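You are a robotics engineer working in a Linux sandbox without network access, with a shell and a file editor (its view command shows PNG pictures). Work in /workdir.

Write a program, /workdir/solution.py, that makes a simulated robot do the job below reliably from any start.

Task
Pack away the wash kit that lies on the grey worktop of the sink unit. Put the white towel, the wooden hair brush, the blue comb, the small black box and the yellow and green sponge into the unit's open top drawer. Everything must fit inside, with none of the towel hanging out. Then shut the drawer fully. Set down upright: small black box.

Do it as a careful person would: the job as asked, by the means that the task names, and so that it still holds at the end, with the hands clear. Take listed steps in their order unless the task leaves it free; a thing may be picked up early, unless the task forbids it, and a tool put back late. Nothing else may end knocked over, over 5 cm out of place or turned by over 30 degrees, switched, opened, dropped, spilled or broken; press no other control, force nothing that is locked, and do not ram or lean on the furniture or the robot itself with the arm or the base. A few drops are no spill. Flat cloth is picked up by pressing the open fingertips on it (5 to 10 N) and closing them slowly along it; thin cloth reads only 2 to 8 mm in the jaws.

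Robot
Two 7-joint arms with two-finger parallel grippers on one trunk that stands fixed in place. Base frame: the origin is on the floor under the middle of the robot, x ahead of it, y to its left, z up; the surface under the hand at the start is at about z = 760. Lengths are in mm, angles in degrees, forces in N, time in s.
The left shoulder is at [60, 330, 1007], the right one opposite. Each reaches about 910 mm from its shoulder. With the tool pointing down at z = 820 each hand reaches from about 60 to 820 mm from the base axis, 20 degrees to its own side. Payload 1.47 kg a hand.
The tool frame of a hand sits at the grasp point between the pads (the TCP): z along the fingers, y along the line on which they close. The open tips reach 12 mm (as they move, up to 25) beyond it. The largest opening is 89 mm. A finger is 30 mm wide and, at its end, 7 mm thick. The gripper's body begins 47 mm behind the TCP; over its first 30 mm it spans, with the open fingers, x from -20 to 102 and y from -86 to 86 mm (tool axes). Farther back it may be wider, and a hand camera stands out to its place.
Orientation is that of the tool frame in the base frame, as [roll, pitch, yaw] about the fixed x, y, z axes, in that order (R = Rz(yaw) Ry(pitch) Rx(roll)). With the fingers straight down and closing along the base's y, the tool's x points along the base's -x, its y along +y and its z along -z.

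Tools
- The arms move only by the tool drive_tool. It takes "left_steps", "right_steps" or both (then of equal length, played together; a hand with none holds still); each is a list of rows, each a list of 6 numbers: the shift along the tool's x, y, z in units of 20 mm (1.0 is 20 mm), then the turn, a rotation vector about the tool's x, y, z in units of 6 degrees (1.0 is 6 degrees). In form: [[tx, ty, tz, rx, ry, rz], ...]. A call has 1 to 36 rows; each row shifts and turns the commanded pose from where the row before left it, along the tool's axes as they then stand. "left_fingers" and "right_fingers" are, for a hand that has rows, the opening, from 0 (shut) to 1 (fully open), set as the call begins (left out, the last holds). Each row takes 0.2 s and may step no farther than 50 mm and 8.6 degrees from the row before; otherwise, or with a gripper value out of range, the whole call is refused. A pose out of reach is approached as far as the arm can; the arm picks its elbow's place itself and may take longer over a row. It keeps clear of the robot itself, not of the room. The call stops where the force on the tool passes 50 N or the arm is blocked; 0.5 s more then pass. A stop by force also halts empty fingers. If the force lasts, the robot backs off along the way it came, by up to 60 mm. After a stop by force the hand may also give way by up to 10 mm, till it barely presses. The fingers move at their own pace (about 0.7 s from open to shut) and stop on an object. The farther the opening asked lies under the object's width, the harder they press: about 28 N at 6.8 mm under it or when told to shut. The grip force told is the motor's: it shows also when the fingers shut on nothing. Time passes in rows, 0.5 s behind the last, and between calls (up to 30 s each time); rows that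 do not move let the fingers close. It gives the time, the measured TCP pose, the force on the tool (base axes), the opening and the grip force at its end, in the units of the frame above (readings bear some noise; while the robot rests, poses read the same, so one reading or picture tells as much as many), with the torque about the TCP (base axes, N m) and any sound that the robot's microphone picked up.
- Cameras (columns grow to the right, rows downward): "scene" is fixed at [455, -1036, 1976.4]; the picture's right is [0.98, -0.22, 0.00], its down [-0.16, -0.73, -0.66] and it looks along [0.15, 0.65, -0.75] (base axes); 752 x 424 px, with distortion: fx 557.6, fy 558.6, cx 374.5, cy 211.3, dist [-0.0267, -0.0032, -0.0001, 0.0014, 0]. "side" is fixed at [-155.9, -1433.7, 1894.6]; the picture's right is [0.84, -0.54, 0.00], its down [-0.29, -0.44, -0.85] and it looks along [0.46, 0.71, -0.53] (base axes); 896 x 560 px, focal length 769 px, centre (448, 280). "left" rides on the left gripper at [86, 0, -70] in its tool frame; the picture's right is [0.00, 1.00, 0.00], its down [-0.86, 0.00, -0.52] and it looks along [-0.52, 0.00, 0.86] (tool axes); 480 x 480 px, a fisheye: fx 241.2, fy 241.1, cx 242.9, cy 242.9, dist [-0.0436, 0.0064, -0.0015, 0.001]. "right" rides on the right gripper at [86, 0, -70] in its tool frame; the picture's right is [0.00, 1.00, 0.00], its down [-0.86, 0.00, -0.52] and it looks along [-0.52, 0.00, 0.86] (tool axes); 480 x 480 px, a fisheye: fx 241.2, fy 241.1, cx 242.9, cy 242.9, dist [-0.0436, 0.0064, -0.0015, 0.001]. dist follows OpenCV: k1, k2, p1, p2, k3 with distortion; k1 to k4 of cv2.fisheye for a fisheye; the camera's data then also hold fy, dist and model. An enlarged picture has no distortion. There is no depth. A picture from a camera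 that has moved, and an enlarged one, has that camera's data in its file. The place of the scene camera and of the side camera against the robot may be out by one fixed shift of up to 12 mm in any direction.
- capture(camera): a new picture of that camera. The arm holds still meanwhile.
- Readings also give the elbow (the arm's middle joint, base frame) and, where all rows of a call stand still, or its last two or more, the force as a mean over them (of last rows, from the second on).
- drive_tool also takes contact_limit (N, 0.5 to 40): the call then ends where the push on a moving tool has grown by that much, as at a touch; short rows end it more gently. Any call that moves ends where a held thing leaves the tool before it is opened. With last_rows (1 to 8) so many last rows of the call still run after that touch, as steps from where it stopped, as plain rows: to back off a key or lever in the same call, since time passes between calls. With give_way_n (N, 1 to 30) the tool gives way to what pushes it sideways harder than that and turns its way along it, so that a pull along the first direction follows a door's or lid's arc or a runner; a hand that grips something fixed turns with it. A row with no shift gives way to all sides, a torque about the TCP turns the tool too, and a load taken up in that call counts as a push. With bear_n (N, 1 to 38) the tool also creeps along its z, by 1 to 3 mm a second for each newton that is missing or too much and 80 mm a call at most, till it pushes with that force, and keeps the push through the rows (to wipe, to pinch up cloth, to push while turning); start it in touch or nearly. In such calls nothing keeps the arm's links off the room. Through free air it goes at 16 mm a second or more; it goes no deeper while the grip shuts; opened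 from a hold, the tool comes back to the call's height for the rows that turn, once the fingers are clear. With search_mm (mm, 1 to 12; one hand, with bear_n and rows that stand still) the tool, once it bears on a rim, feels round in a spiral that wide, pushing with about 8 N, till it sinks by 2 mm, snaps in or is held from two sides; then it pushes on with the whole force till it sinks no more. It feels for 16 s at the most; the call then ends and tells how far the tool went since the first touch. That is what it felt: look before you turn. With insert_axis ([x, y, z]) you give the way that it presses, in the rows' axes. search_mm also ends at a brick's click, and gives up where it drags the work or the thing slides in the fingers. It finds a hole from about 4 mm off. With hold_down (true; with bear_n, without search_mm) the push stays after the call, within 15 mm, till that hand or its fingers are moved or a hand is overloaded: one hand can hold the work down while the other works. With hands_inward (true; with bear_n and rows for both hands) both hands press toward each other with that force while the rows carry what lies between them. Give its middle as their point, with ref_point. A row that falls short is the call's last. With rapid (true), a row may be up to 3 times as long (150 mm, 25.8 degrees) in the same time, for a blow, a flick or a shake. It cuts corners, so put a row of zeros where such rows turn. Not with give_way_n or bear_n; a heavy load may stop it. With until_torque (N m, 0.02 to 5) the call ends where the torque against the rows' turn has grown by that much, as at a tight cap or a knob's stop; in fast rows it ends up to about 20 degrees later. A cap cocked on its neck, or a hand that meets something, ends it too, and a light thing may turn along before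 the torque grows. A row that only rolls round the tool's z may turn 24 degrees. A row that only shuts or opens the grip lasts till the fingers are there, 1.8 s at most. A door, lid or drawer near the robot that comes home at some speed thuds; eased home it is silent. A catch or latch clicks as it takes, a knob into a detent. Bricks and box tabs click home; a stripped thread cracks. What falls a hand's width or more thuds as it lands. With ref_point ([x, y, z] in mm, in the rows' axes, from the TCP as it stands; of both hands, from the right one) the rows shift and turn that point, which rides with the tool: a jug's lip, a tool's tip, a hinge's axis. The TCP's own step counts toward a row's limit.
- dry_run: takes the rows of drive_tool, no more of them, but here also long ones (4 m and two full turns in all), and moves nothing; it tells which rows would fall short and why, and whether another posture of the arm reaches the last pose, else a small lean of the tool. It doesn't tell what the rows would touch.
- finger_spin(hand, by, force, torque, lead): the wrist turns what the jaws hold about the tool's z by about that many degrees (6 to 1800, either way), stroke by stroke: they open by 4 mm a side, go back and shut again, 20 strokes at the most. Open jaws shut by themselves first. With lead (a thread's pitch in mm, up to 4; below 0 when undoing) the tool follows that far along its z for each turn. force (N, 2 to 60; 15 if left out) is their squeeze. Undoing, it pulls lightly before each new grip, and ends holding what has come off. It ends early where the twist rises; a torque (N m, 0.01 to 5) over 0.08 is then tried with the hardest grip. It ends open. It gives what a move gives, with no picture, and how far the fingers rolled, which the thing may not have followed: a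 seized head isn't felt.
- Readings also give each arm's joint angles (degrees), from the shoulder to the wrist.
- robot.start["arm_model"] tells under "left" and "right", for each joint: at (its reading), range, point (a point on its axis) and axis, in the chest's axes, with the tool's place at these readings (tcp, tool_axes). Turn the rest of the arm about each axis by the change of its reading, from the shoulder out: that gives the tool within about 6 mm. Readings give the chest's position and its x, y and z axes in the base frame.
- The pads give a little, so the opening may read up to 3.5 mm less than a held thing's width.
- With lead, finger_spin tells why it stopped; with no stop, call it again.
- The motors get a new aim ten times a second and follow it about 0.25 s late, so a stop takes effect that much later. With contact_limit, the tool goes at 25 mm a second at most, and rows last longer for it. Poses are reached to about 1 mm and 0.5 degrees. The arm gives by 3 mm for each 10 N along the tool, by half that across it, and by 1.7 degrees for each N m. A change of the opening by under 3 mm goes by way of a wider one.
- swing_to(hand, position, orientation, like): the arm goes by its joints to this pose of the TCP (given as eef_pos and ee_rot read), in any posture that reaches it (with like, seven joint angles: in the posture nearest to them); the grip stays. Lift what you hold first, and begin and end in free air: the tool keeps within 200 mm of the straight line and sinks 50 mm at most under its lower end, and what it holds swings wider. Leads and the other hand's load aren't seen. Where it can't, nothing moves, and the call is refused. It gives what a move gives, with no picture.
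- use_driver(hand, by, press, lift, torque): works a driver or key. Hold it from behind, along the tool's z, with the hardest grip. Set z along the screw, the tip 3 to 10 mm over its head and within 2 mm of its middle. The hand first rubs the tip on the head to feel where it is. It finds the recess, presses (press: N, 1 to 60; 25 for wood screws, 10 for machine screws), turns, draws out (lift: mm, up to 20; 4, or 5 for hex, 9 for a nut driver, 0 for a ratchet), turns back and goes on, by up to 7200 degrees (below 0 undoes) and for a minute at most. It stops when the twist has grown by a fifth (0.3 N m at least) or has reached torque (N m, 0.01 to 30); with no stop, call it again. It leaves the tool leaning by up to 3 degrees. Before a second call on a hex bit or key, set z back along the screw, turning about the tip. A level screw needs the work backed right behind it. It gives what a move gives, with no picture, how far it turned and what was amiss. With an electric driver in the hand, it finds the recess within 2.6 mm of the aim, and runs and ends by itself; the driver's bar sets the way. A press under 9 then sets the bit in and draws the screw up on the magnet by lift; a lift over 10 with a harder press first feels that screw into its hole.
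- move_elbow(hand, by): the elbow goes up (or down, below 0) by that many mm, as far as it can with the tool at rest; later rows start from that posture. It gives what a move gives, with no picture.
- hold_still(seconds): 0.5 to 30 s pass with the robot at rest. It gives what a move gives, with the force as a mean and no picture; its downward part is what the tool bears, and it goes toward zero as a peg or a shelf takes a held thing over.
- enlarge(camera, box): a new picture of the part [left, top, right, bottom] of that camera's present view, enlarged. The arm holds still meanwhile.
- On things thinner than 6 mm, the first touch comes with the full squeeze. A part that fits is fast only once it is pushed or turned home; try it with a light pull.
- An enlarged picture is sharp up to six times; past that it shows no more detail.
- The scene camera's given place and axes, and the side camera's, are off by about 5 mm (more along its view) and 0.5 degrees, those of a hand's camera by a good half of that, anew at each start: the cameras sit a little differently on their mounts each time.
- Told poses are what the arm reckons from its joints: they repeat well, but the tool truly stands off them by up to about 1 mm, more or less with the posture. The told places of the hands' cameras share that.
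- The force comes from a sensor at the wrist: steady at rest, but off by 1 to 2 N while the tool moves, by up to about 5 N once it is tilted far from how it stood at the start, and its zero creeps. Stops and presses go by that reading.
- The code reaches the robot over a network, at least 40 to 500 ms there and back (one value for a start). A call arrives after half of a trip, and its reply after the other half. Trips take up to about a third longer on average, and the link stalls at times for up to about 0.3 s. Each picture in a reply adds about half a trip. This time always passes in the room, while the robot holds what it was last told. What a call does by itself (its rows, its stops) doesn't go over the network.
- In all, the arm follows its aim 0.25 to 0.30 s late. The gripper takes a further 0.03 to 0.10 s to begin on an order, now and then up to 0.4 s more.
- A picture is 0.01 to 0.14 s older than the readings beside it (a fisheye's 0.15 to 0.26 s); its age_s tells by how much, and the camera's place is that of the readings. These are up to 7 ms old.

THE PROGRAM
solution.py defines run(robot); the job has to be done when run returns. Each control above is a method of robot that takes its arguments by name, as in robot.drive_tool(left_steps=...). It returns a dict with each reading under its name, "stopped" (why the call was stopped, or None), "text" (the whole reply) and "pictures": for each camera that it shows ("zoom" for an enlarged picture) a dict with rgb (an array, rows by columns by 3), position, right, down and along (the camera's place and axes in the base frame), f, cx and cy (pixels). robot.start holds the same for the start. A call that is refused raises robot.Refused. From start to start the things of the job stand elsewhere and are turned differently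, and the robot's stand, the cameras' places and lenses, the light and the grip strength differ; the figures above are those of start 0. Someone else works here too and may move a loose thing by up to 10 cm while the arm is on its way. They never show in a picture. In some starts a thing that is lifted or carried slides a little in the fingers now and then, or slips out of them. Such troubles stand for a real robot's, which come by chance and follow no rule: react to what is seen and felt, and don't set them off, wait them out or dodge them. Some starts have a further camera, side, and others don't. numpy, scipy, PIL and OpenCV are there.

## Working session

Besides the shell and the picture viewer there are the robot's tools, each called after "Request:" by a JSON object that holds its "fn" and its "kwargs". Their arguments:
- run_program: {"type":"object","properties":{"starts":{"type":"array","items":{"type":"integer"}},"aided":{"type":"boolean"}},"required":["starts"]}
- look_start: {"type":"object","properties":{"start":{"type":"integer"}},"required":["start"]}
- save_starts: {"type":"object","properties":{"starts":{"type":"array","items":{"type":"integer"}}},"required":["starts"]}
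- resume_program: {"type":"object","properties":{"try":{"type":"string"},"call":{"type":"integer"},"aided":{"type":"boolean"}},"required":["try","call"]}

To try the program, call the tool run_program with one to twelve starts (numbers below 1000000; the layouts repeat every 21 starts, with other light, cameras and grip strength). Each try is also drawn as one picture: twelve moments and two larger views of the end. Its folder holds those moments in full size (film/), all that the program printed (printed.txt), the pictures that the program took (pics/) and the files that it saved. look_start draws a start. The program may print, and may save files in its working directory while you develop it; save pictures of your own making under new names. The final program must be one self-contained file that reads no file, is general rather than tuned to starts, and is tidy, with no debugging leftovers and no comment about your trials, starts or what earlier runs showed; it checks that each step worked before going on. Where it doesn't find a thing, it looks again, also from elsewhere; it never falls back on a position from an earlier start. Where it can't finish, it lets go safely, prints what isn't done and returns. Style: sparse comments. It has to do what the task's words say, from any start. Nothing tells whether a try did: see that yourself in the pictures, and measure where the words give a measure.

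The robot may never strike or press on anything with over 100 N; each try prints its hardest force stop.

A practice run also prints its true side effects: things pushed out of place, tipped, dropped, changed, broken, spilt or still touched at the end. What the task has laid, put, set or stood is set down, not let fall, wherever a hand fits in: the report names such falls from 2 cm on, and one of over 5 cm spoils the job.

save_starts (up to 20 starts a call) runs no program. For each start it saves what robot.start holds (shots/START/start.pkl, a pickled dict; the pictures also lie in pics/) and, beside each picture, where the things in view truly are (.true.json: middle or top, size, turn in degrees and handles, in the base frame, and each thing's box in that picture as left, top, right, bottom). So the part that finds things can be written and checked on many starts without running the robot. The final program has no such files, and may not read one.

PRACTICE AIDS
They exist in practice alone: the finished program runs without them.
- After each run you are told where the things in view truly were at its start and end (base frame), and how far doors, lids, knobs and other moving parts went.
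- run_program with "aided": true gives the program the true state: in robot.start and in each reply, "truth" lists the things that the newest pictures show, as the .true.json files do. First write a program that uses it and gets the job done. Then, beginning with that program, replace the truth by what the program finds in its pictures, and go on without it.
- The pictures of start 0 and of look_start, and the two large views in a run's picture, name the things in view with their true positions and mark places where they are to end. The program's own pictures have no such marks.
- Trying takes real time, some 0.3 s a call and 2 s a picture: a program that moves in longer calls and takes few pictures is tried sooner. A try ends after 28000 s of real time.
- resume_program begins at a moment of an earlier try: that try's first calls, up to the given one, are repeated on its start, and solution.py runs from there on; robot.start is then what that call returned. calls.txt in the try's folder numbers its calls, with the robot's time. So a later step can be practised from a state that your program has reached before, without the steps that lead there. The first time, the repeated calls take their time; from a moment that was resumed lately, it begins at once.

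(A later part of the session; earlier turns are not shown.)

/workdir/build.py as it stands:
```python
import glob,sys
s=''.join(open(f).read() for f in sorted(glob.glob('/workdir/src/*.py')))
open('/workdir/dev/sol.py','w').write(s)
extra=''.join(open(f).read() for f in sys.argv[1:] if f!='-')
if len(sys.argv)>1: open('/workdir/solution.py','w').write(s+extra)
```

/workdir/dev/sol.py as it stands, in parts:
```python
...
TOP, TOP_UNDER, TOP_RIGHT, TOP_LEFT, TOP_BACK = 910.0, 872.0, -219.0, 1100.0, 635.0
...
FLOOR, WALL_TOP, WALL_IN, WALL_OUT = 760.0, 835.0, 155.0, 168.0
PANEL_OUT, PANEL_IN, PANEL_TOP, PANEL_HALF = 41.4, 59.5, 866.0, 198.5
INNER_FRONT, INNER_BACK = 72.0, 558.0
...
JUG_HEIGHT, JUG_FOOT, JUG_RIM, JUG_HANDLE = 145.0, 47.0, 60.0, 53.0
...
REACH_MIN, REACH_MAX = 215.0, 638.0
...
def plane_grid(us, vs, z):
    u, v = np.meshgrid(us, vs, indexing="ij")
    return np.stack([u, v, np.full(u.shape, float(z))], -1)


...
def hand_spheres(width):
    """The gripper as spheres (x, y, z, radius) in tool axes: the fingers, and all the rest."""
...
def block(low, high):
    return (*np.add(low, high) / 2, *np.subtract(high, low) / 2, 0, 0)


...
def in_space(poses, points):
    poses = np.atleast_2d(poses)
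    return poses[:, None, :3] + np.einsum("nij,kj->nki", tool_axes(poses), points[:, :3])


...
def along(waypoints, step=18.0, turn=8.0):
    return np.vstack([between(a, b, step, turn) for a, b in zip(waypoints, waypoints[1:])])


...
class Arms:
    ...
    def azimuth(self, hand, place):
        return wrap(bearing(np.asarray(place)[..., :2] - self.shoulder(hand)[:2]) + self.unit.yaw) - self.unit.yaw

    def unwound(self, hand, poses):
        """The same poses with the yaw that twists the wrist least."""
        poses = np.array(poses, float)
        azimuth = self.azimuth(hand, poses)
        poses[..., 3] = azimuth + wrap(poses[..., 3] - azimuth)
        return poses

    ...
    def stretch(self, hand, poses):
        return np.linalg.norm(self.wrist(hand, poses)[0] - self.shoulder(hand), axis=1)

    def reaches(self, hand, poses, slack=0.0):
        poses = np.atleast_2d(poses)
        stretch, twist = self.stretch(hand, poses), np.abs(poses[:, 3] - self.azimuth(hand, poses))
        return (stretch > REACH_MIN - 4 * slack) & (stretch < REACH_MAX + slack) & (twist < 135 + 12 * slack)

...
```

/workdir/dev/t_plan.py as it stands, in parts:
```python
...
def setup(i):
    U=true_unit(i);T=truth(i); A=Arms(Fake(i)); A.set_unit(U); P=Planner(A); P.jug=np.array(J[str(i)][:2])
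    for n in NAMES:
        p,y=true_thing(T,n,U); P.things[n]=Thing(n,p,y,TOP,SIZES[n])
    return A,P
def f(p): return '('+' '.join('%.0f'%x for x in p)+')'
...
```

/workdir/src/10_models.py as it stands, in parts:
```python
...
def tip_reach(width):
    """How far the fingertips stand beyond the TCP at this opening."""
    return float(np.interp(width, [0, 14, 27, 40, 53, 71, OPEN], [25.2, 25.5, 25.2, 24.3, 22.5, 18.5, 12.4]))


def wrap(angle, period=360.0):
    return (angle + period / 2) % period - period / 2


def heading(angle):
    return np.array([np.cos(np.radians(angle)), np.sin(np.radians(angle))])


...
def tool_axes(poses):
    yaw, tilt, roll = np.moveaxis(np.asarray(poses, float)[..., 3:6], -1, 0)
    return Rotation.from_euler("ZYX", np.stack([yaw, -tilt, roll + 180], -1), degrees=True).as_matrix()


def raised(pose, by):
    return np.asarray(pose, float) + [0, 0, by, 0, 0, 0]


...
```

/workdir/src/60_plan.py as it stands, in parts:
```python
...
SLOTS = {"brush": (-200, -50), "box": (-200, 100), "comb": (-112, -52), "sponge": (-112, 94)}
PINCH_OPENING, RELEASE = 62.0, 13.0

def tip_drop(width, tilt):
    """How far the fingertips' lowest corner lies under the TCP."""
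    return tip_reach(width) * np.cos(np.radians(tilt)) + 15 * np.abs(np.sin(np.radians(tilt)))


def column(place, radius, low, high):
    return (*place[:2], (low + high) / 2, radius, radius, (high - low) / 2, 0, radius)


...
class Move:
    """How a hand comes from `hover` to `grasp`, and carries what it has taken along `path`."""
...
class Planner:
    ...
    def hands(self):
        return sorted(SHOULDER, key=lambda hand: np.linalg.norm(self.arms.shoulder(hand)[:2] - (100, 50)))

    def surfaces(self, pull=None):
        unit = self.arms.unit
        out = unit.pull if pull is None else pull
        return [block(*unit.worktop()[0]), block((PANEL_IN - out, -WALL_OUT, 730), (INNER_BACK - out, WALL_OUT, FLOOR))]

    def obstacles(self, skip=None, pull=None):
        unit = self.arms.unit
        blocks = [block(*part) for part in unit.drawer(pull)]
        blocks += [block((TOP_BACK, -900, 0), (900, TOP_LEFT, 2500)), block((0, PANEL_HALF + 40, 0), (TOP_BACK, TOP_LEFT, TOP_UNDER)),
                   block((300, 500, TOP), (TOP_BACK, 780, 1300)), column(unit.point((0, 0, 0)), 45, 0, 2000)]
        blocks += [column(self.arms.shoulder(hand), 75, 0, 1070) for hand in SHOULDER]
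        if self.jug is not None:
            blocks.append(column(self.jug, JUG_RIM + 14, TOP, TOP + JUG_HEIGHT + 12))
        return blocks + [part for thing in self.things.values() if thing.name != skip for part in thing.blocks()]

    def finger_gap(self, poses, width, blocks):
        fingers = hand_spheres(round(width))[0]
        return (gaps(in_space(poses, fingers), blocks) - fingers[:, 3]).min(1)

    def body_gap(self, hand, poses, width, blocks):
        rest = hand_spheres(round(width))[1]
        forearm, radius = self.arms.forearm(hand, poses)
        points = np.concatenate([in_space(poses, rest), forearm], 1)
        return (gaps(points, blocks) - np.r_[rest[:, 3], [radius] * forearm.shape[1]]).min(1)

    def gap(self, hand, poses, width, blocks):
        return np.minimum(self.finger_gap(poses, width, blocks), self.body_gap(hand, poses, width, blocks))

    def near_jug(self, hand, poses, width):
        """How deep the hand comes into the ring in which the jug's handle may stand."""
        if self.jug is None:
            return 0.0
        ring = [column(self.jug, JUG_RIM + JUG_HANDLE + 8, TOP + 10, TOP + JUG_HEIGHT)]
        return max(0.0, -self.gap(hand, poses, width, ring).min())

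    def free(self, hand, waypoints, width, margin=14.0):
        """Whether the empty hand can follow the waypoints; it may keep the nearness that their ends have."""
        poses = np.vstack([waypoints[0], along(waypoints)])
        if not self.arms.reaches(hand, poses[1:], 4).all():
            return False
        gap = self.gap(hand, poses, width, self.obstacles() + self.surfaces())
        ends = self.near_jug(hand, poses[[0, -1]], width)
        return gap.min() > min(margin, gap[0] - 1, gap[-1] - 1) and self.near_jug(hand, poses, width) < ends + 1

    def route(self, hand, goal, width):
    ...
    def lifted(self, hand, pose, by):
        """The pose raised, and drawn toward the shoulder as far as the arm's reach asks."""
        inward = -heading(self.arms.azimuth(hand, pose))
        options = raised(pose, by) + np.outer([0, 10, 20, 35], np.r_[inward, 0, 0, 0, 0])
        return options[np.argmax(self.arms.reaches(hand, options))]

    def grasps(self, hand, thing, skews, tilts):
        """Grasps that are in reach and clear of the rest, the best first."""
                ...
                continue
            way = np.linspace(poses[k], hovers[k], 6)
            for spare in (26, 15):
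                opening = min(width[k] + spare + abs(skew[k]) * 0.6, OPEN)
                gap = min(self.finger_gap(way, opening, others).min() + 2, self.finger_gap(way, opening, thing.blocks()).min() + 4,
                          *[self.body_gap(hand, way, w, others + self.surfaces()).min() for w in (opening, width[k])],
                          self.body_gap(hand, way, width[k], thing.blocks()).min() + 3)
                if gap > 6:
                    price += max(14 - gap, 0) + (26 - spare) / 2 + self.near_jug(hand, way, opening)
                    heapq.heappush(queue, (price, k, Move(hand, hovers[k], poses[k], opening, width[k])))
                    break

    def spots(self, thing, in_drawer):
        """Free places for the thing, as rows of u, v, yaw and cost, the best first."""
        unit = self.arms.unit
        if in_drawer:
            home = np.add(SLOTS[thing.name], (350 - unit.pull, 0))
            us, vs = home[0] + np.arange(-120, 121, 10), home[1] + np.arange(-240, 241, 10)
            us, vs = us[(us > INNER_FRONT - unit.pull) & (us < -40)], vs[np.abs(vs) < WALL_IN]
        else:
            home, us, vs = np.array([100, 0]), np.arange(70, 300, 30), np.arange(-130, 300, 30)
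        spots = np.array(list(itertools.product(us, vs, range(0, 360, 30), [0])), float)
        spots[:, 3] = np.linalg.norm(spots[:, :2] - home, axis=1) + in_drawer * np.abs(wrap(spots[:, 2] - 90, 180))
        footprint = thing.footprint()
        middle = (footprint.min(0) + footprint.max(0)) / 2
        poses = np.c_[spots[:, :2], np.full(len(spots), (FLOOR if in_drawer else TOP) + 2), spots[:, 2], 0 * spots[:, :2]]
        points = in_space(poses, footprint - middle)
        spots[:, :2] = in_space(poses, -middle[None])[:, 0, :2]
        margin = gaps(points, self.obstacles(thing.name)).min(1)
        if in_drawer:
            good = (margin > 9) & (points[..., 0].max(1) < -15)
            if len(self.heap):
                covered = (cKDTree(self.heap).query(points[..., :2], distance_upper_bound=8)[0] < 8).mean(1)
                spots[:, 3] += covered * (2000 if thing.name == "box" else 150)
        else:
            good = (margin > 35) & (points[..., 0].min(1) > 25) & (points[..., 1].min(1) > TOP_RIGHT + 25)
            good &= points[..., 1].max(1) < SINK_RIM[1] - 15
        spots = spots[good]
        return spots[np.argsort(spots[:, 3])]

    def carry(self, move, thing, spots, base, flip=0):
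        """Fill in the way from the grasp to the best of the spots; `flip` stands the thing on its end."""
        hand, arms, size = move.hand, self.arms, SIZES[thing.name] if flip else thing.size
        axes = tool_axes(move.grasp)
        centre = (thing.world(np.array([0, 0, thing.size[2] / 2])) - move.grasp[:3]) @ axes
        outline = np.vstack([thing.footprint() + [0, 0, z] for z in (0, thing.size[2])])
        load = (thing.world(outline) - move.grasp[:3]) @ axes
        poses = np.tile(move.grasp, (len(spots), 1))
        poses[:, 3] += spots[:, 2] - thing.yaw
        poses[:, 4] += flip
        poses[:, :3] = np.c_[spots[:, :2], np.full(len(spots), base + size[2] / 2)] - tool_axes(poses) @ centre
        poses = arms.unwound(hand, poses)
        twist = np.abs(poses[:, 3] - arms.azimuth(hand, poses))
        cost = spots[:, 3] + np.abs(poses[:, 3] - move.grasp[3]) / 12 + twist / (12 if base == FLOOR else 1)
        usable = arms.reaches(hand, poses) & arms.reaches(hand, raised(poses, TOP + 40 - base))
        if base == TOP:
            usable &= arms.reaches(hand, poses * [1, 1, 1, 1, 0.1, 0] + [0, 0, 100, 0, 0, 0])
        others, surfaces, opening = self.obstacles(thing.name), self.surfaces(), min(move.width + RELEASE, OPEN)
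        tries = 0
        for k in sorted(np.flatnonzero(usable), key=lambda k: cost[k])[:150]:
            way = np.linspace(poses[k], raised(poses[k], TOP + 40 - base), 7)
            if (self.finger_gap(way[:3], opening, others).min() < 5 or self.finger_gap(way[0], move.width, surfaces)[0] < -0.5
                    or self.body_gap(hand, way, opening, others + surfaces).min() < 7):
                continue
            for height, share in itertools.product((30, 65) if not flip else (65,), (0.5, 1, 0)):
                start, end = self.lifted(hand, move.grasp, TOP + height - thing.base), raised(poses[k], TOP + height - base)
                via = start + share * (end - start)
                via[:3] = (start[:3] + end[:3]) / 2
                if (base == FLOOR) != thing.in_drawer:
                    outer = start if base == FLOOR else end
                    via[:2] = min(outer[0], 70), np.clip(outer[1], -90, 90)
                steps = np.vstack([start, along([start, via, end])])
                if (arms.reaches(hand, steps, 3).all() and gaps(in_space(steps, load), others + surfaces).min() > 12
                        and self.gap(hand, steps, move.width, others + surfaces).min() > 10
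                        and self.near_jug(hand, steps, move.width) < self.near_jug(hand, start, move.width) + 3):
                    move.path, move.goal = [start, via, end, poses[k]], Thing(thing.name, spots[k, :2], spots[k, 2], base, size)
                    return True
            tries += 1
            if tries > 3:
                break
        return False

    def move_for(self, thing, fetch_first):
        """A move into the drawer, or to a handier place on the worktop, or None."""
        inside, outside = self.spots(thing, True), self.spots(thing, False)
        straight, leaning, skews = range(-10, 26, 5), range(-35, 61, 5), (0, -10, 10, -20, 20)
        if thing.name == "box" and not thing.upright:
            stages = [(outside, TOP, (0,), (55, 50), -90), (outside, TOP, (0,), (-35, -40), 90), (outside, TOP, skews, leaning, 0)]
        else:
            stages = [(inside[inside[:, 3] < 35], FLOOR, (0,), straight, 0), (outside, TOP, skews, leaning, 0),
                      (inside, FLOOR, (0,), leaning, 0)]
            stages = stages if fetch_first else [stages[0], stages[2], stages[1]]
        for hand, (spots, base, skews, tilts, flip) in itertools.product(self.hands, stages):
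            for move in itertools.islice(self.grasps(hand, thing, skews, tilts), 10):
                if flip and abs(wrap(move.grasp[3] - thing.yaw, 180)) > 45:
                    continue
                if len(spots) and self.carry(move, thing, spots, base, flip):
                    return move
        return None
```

View /workdir/pics/jugs.png

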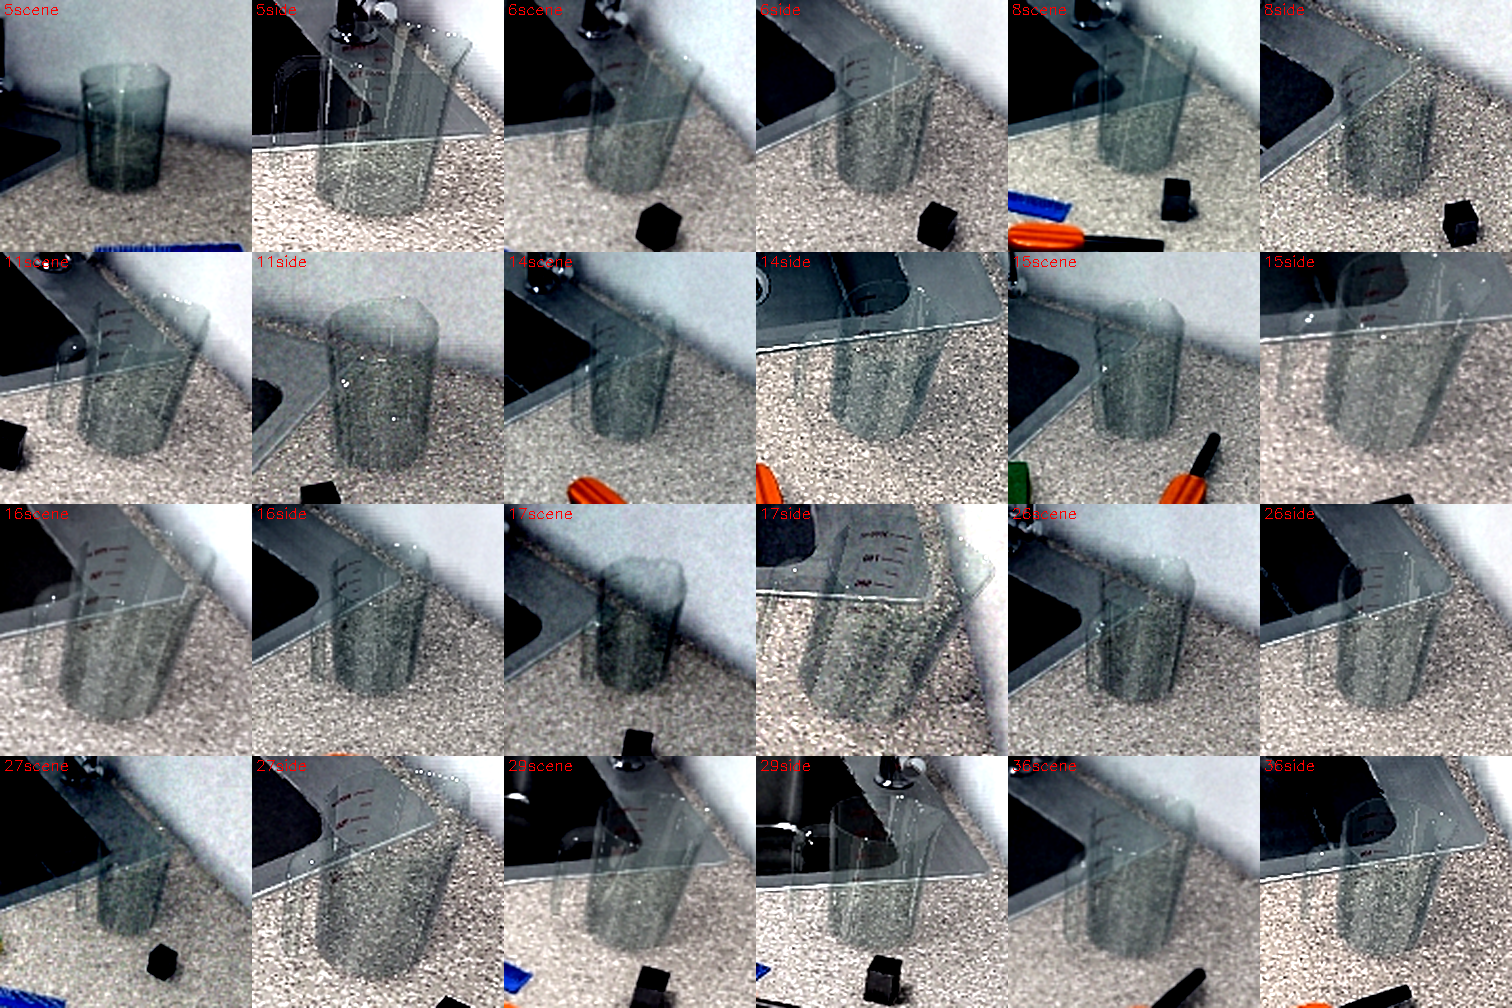

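```bash
cd /workdir && python3 - <<'EOF'
p='/workdir/src/60_plan.py'; s=open(p).read()
s=s.replace('''        if self.jug is not None:
            blocks.append(column(self.jug, JUG_RIM + 14, TOP, TOP + JUG_HEIGHT + 12))
        return blocks + [part''','''        return blocks + self.jug_blocks() + [part''')
s=s.replace('''    def obstacles(self''','''    def jug_blocks(self):
        if self.jug is None:
            return []
        u, v = self.jug
        return [column(self.jug, JUG_RIM + 12, TOP, TOP + JUG_HEIGHT + 12),
                block((u - JUG_RIM - JUG_HANDLE - 5, v - 28, TOP), (u, v + 28, TOP + JUG_HEIGHT))]

    def obstacles(self''')
a=s.index("    def near_jug"); b=s.index("    def free(")
s=s[:a]+s[b:]
s=s.replace('''        ends = self.near_jug(hand, poses[[0, -1]], width)
        return gap.min() > min(margin, gap[0] - 1, gap[-1] - 1) and self.near_jug(hand, poses, width) < ends + 1
''','''        return gap.min() > min(margin, gap[0] - 1, gap[-1] - 1)
''')
s=s.replace('''price += max(14 - gap, 0) + (26 - spare) / 2 + self.near_jug(hand, way, opening)
''','''price += max(14 - gap, 0) + (26 - spare) / 2 + max(35 - self.gap(hand, way, opening, self.jug_blocks()).min(), 0)
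''')
s=s.replace('''others + surfaces).min() > 10
                        and self.near_jug(hand, steps, move.width) < self.near_jug(hand, start, move.width) + 3):''','''others + surfaces).min() > 7):''')
s=s.replace("np.linalg.norm(spots[:, :2] - home, axis=1) + in_drawer * np.abs(wrap(spots[:, 2] - 90, 180))","np.linalg.norm(spots[:, :2] - home, axis=1)")
s=s.replace("np.array([100, 0]), np.arange(70, 300, 30), np.arange(-130, 300, 30)","np.array([75, 20]), np.arange(75, 300, 25), np.arange(-130, 300, 25)")
s=s.replace('''    def carry(self, move, thing, spots, base, flip=0):
        """Fill in the way from the grasp to the best of the spots; `flip` stands the thing on its end."""''','''    def carry(self, move, thing, spots, base, limit, flip):
        """Fill in the way from the grasp to the best spot that costs less than the limit; `flip` stands the thing on its end."""''')
s=s.replace('''        twist = np.abs(poses[:, 3] - arms.azimuth(hand, poses))
        cost = spots[:, 3] + np.abs(poses[:, 3] - move.grasp[3]) / 12 + twist / (12 if base == FLOOR else 1)
        usable = arms.reaches(hand, poses) & arms.reaches(hand, raised(poses, TOP + 40 - base))
''','''        twist = np.abs(poses[:, 3] - arms.azimuth(hand, poses))
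        cost = spots[:, 3] + (np.abs(wrap(poses[:, 3] - 90, 180)) if base == FLOOR else twist)
        usable = (cost < limit) & arms.reaches(hand, poses) & arms.reaches(hand, raised(poses, TOP + 40 - base))
        cost += (np.abs(poses[:, 3] - move.grasp[3]) + twist) / 12
''')
a=s.index("    def move_for")
s=s[:a]+'''    def move_for(self, thing, fetch_first):
        """A move into the drawer, or to a handier place on the worktop, or None."""
        spots = {base: self.spots(thing, base == FLOOR) for base in (FLOOR, TOP)}
        leaning = range(-35, 61, 5)
        fetch = (TOP, (0, -10, 10, -20, 20), leaning, np.inf, 0)
        if thing.name == "box" and not thing.upright:
            stages = [(TOP, (0,), (55, 50), np.inf, -90), (TOP, (0,), (-35, -40), np.inf, 90), fetch]
        else:
            stages = [(FLOOR, (0,), range(-10, 21, 5), 35, 0), (FLOOR, (0,), leaning, np.inf, 0)]
            stages.insert(1 if fetch_first else 2, fetch)
        for hand, (base, skews, tilts, limit, flip) in itertools.product(self.hands, stages):
            for move in itertools.islice(self.grasps(hand, thing, skews, tilts), 10):
                if flip and abs(wrap(move.grasp[3] - thing.yaw, 180)) > 45:
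                    continue
                if len(spots[base]) and self.carry(move, thing, spots[base], base, limit, flip):
                    return move
        return None

    def pinches(self, hand, points, base):
        """Pinches of the towel that covers these points, each with its way to the drawer, the best first."""
        arms, tree = self.arms, cKDTree(points)
        rim = cv2.convexHull(np.float32(points))[:, 0]
        places = points[np.unique(np.round(points / 12), axis=0, return_index=True)[1]]
        hang = np.linalg.norm(places[:, None] - rim, axis=2).max(1)
        if len(places) * 12 ** 2 < 0.85 * np.prod(TOWEL):
            hang = np.minimum(hang + np.hypot(*TOWEL) / 2, TOWEL[0])
        k, off, tilt = np.array(list(itertools.product(range(len(places)), (0, -25, 25, -90, 90), range(0, 31, 5)))).T
        poses = np.c_[places[k], base + 4 + tip_drop(PINCH_OPENING, tilt), arms.azimuth(hand, places[k]) + off, tilt, 0 * tilt]
        poses[:, :2] -= (tool_axes(poses) @ [-8, 0, tip_reach(PINCH_OPENING)])[:, :2]
        pads = plane_grid([-24, 0, 22], np.array([-1, 0, 1]) * (PINCH_OPENING / 2 + 16), tip_reach(PINCH_OPENING)).reshape(-1, 3)
        outside = (tree.query(in_space(poses, pads)[..., :2], distance_upper_bound=4)[0] > 4).sum(1)
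        hovers = self.hovers(poses)
        cost = hang[k] + 5 * tilt + np.abs(off) / 3 + 80 * outside + np.maximum(arms.stretch(hand, hovers) - REACH_MAX + 15, 0)
        usable = np.flatnonzero(arms.reaches(hand, poses) & arms.reaches(hand, hovers) & (outside < 5))
        others = self.obstacles()
        for i in sorted(usable, key=lambda i: cost[i])[:400]:
            way = np.linspace(poses[i], hovers[i], 5)
            if min(self.gap(hand, way, width, others).min() for width in (PINCH_OPENING, 5)) > 8:
                path = self.towel_path(hand, poses[i], hang[k[i]])
                if path:
                    yield Move(hand, hovers[i], poses[i], PINCH_OPENING, 5.0, path)

    def towel_path(self, hand, pinch, hang):
        """Up until the towel hangs free, over the drawer, and down into its rear."""
        arms, blocks = self.arms, self.obstacles() + self.surfaces()
        height, front = TOP + hang + 55, INNER_FRONT - arms.unit.pull
        inward = -heading(arms.azimuth(hand, pinch))
        tops = [np.r_[pinch[:2] + shift * inward, height, pinch[3], tilt, 0]
                for shift in (0, 30, 60, 100) for tilt in np.arange(pinch[4], 61, 5)]
        for top in [top for top in tops if arms.reaches(hand, top, -4)[0]][:2]:
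            for yaw, tilt in itertools.product((0, -20, 20), (30, 20, 10)):
                yaw = arms.unwound(hand, [0, 0, 0, yaw, 0, 0])[3]
                low = np.array([front * 0.42, 0, FLOOR + 150, yaw, tilt, 0])
                end = np.array([front * 0.25, 0, FLOOR + 52, yaw, 35, 0])
                path = [self.lifted(hand, pinch, 50), top, raised(low, height - low[2]), low, end]
                poses = along(path)
                if arms.reaches(hand, poses, 2).all() and self.gap(hand, poses, 44, blocks).min() > 7:
                    return path
        return None

    def tuck(self, hand, place, opening):
        """A stroke of the fingertips just over the drawer's floor, from `place` to the worktop's edge."""
        blocks = self.obstacles()
        for inward, yaw, (depth, lean), tilt in itertools.product((0, 15, 30, 50), (0, -20, 20), ((-8, 50), (-45, 35)), (25, 10, 0)):
            v, yaw = place[1] - np.sign(place[1]) * inward, self.arms.unwound(hand, [0, 0, 0, yaw, 0, 0])[3]
            way = np.linspace([place[0], v, 0, yaw, tilt, 0], [depth, v, 0, yaw, lean, 0], 7)
            way[:, :2] -= (tool_axes(way) @ [15, 0, tip_reach(opening)])[:, :2]
            way[:, 2] = FLOOR + 3 + tip_drop(opening, way[:, 4])
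            above, back = raised(way[0], 150), raised(way[-1] - [70, 0, 0, 0, 15, 0], 60)
            poses = along([above, *way, back])
            if self.arms.reaches(hand, poses).all() and self.gap(hand, poses, opening, blocks + self.surfaces()[:1]).min() > 6:
                return above, way, back
        return None

    def pushes(self, hand):
        """Poses with the shut fingertips on the drawer's front, and how far each can push it, the best first."""
        arms, pull = self.arms, self.arms.unit.pull
        rows = np.array(list(itertools.product((0,), (-170, -140, 0, 140, 170), (790, 835), range(0, 360, 30),
                                               range(-15, 76, 15), range(-60, 61, 15))), float)
        ahead = tool_axes(rows)[..., 2]
        rows = rows[(ahead[:, 0] > 0.4) & (ahead[:, 2] < -0.25) & ((rows[:, 1] != 0) | (rows[:, 2] > 800))]
        fingers = hand_spheres(0)[0]
        rows[:, 0] = PANEL_OUT - pull - (in_space(rows, fingers)[..., 0] + fingers[:, 3]).max(1)
        rows = arms.unwound(hand, rows)
        strokes = np.linspace(-35, pull + 8, 12)
        reach = np.array([arms.reaches(hand, rows + [stroke, 0, 0, 0, 0, 0], -4) for stroke in strokes]).cumprod(0).sum(0)
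        twist = np.abs(rows[:, 3] - arms.azimuth(hand, rows + [pull / 2, 0, 0, 0, 0, 0]))
        cost = twist / 3 + np.abs(rows[:, 4]) / 2 + np.abs(rows[:, 5]) / 2 + np.abs(rows[:, 1]) / 20
        drawer, fixed = self.obstacles()[:5], self.obstacles()[5:] + self.surfaces()[:1]
        found = []
        for k in sorted(np.flatnonzero(reach > 4), key=lambda k: cost[k] - 40 * reach[k])[:500]:
            if self.body_gap(hand, rows[k], 0, drawer)[0] > 10 and self.finger_gap(rows[k], 0, drawer[1:])[0] > 8:
                way = rows[k] + np.outer(strokes[:reach[k]], [1, 0, 0, 0, 0, 0])
                count = np.cumprod(self.gap(hand, way, 0, fixed) > np.where(strokes[:reach[k]] > pull, 2, 10)).sum()
                if count > 4:
                    found.append((cost[k] - 40 * count, rows[k], strokes[count - 1]))
        return [(pose, stroke) for _, pose, stroke in sorted(found, key=lambda entry: entry[0])]
'''
s=s.replace("PINCH_OPENING, RELEASE = 62.0, 13.0","TOWEL, PINCH_OPENING, RELEASE = (332.0, 175.0), 62.0, 13.0")
open(p,'w').write(s)
EOF
python3 build.py; cd dev; cat > t_plan2.py <<'EOF'
from t_plan import *
for i in map(int,sys.argv[1:]):
    A,P=setup(i); h=P.hands[0]; t=time.time()
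    pts=plane_grid(np.arange(129,462,3.),np.arange(-200,-25,3.),0).reshape(-1,3)[:,:2]
    m=next(P.pinches(h,pts,TOP),None)
    print(i,h,'pinch',f(m.grasp) if m else None,[f(p) for p in m.path] if m else '', '%.1fs'%(time.time()-t))
    for pl in ((-160,0),(-200,90),(-240,-120)):
        r=P.tuck(h,pl,55); print('   tuck',(f(r[1][0]),f(r[1][-1])) if r else None,end='')
    print()
    for h in P.hands:
        t=time.time(); r=P.pushes(h); print('   push',h,len(r),[(f(p),round(s)) for p,s in r[:3]],'%.1fs'%(time.time()-t))
EOF
python3 t_plan2.py 0 1 3 5 6 12 13 15 16; python3 t_plan.py $(seq 0 20) | grep -E "box|NO|FETCH|^[0-9]" | cut -c1-150 | grep -vE "^[0-9]"
```

```text
0 right pinch (279 -112 939 -12 30 0) ['(269 -110 989 -12 30 0)', '(279 -112 1162 -12 50 0)', '(-117 0 1162 0 30 0)', '(-117 0 910 0 30 0)', '(-70 0 812 0 35 0)'] 0.2s
   tuck ('(-179 0 787 0 10 0)', '(-70 0 790 0 35 0)')   tuck ('(-214 70 785 20 0 0)', '(-68 66 790 20 35 0)')   tuck None
   push right 77 [('(-336 -170 790 -30 30 60)', 358), ('(-337 -170 790 -60 15 60)', 358), ('(-337 -170 790 -30 45 60)', 358)] 0.2s
   push left 2 [('(-333 140 790 -150 0 60)', 108), ('(-333 140 835 -150 0 60)', 108)] 0.5s
1 left pinch (295 -74 939 -53 30 0) ['(289 -66 989 -53 30 0)', '(295 -74 1173 -53 55 0)', '(-117 0 1173 0 30 0)', '(-117 0 910 0 30 0)', '(-70 0 812 0 35 0)'] 0.2s
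   tuck ('(-183 0 789 0 25 0)', '(-35 0 789 0 50 0)')   tuck ('(-214 70 785 20 0 0)', '(-33 66 789 20 50 0)')   tuck None
   push left 42 [('(-336 -140 790 -120 0 60)', 322), ('(-336 -140 835 -120 0 60)', 322), ('(-336 -140 835 -30 60 0)', 322)] 0.5s
   push right 157 [('(-337 -170 835 -30 60 30)', 358), ('(-336 -170 790 -30 30 60)', 358), ('(-336 -170 790 0 75 0)', 358)] 0.3s
3 left pinch (282 -77 938 -41 20 0) ['(282 -77 988 -41 20 0)', '(282 -77 1181 -41 40 0)', '(-117 0 1181 0 30 0)', '(-117 0 910 0 30 0)', '(-70 0 812 0 35 0)'] 0.2s
   tuck ('(-183 0 789 0 25 0)', '(-35 0 789 0 50 0)')   tuck ('(-214 70 785 20 0 0)', '(-33 66 789 20 50 0)')   tuck None
   push left 253 [('(-333 -140 790 -90 0 60)', 358), ('(-333 -170 790 -90 0 60)', 358), ('(-333 -140 790 -90 -15 60)', 358)] 0.5s
   push right 352 [('(-336 170 835 -30 60 0)', 215), ('(-337 170 835 0 60 0)', 215), ('(-337 170 835 -30 60 15)', 215)] 0.5s
5 left pinch (295 -74 939 -53 30 0) ['(289 -66 989 -53 30 0)', '(295 -74 1173 -53 55 0)', '(-117 0 1173 0 30 0)', '(-117 0 910 0 30 0)', '(-70 0 812 0 35 0)'] 0.2s
   tuck ('(-183 0 789 0 25 0)', '(-35 0 789 0 50 0)')   tuck ('(-214 70 785 20 0 0)', '(-33 66 789 20 50 0)')   tuck None
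   push left 42 [('(-336 -140 790 -120 0 60)', 322), ('(-336 -140 835 -120 0 60)', 322), ('(-336 140 835 -30 30 30)', 322)] 0.5s
   push right 157 [('(-337 -170 835 -30 60 30)', 358), ('(-336 -170 790 -30 30 60)', 358), ('(-336 -170 790 0 75 0)', 358)] 0.3s
6 left pinch (295 -74 939 -53 30 0) ['(289 -66 989 -53 30 0)', '(295 -74 1173 -53 55 0)', '(-117 0 1173 0 30 0)', '(-117 0 910 0 30 0)', '(-70 0 812 0 35 0)'] 0.2s
   tuck ('(-183 0 789 0 25 0)', '(-35 0 789 0 50 0)')   tuck ('(-214 70 785 20 0 0)', '(-33 66 789 20 50 0)')   tuck None
   push left 42 [('(-336 -140 790 -120 0 60)', 322), ('(-336 -140 835 -120 0 60)', 322), ('(-336 140 835 -30 30 30)', 322)] 0.5s
   push right 157 [('(-337 -170 835 -30 60 30)', 358), ('(-336 -170 790 -30 30 60)', 358), ('(-336 -170 790 0 75 0)', 358)] 0.3s
12 right pinch (279 -112 939 -12 30 0) ['(269 -110 989 -12 30 0)', '(279 -112 1162 -12 50 0)', '(-117 0 1162 0 30 0)', '(-117 0 910 0 30 0)', '(-70 0 812 0 35 0)'] 0.2s
   tuck ('(-179 0 787 0 10 0)', '(-70 0 790 0 35 0)')   tuck ('(-214 70 785 20 0 0)', '(-68 66 790 20 35 0)')   tuck None
   push right 77 [('(-336 -170 790 -30 30 60)', 358), ('(-337 -170 790 -60 15 60)', 358), ('(-337 -170 790 -30 45 60)', 358)] 0.2s
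   push left 2 [('(-333 140 790 -150 0 60)', 108), ('(-333 140 835 -150 0 60)', 108)] 0.6s
13 right pinch (231 -112 939 -12 30 0) ['(221 -110 989 -12 30 0)', '(231 -112 1206 -12 55 0)', '(-117 0 1206 0 30 0)', '(-117 0 910 0 30 0)', '(-70 0 812 0 35 0)'] 0.2s
   tuck ('(-179 0 787 0 10 0)', '(-70 0 790 0 35 0)')   tuck ('(-214 70 785 20 0 0)', '(-68 66 790 20 35 0)')   tuck None
   push right 87 [('(-336 -170 790 -30 30 60)', 358), ('(-337 -170 790 -60 15 60)', 358), ('(-337 -170 835 -30 60 45)', 358)] 0.2s
   push left 50 [('(-334 170 835 0 30 0)', 322), ('(-332 140 790 -30 75 -15)', 322), ('(-335 140 835 0 45 -30)', 322)] 0.5s
15 left pinch (295 -74 939 -53 30 0) ['(289 -66 989 -53 30 0)', '(295 -74 1173 -53 55 0)', '(-117 0 1173 0 30 0)', '(-117 0 910 0 30 0)', '(-70 0 812 0 35 0)'] 0.2s
   tuck ('(-183 0 789 0 25 0)', '(-35 0 789 0 50 0)')   tuck ('(-214 70 785 20 0 0)', '(-33 66 789 20 50 0)')   tuck None
   push left 42 [('(-336 -140 790 -120 0 60)', 322), ('(-336 -140 835 -120 0 60)', 322), ('(-336 140 835 -30 30 30)', 322)] 0.5s
   push right 157 [('(-337 -170 835 -30 60 30)', 358), ('(-336 -170 790 -30 30 60)', 358), ('(-336 -170 790 0 75 0)', 358)] 0.3s
16 left pinch (295 -74 939 -53 30 0) ['(289 -66 989 -53 30 0)', '(295 -74 1173 -53 55 0)', '(-117 0 1173 0 30 0)', '(-117 0 910 0 30 0)', '(-70 0 812 0 35 0)'] 0.2s
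   tuck ('(-183 0 789 0 25 0)', '(-35 0 789 0 50 0)')   tuck ('(-214 70 785 20 0 0)', '(-33 66 789 20 50 0)')   tuck None
   push left 42 [('(-336 -140 790 -120 0 60)', 322), ('(-336 -140 835 -120 0 60)', 322), ('(-336 140 835 -30 30 30)', 322)] 0.5s
   push right 157 [('(-337 -170 835 -30 60 30)', 358), ('(-336 -170 790 -30 30 60)', 358), ('(-336 -170 790 0 75 0)', 358)] 0.3sTraceback (most recent call last):
  File "/workdir/dev/t_plan.py", line 33, in <module>
    pack(A,P,out); print('\n'.join(out))
    ~~~~^^^^^^^^^
  File "/workdir/dev/t_plan.py", line 24, in pack
    out.append(f'   {n} {m.hand} {f(m.grasp[:5])} o{m.opening:.0f} s{A.stretch(m.hand,m.grasp)[0]:.0f} j{P.near_jug(m.hand,m.grasp,m.opening):.0f} h{m.path[0][2]-m.grasp[2]:.0f} -> {f(m.path[-1][:5])} s{A.stretch(m.hand,m.path[-1])[0]:.0f} {"" if m.goal.in_drawer else "FETCH"} route {len(r) if r else "NONE"} {time.time()-t:.1f}s')
                                                                                                         ^^^^^^^^^^
AttributeError: 'Planner' object has no attribute 'near_jug'
```

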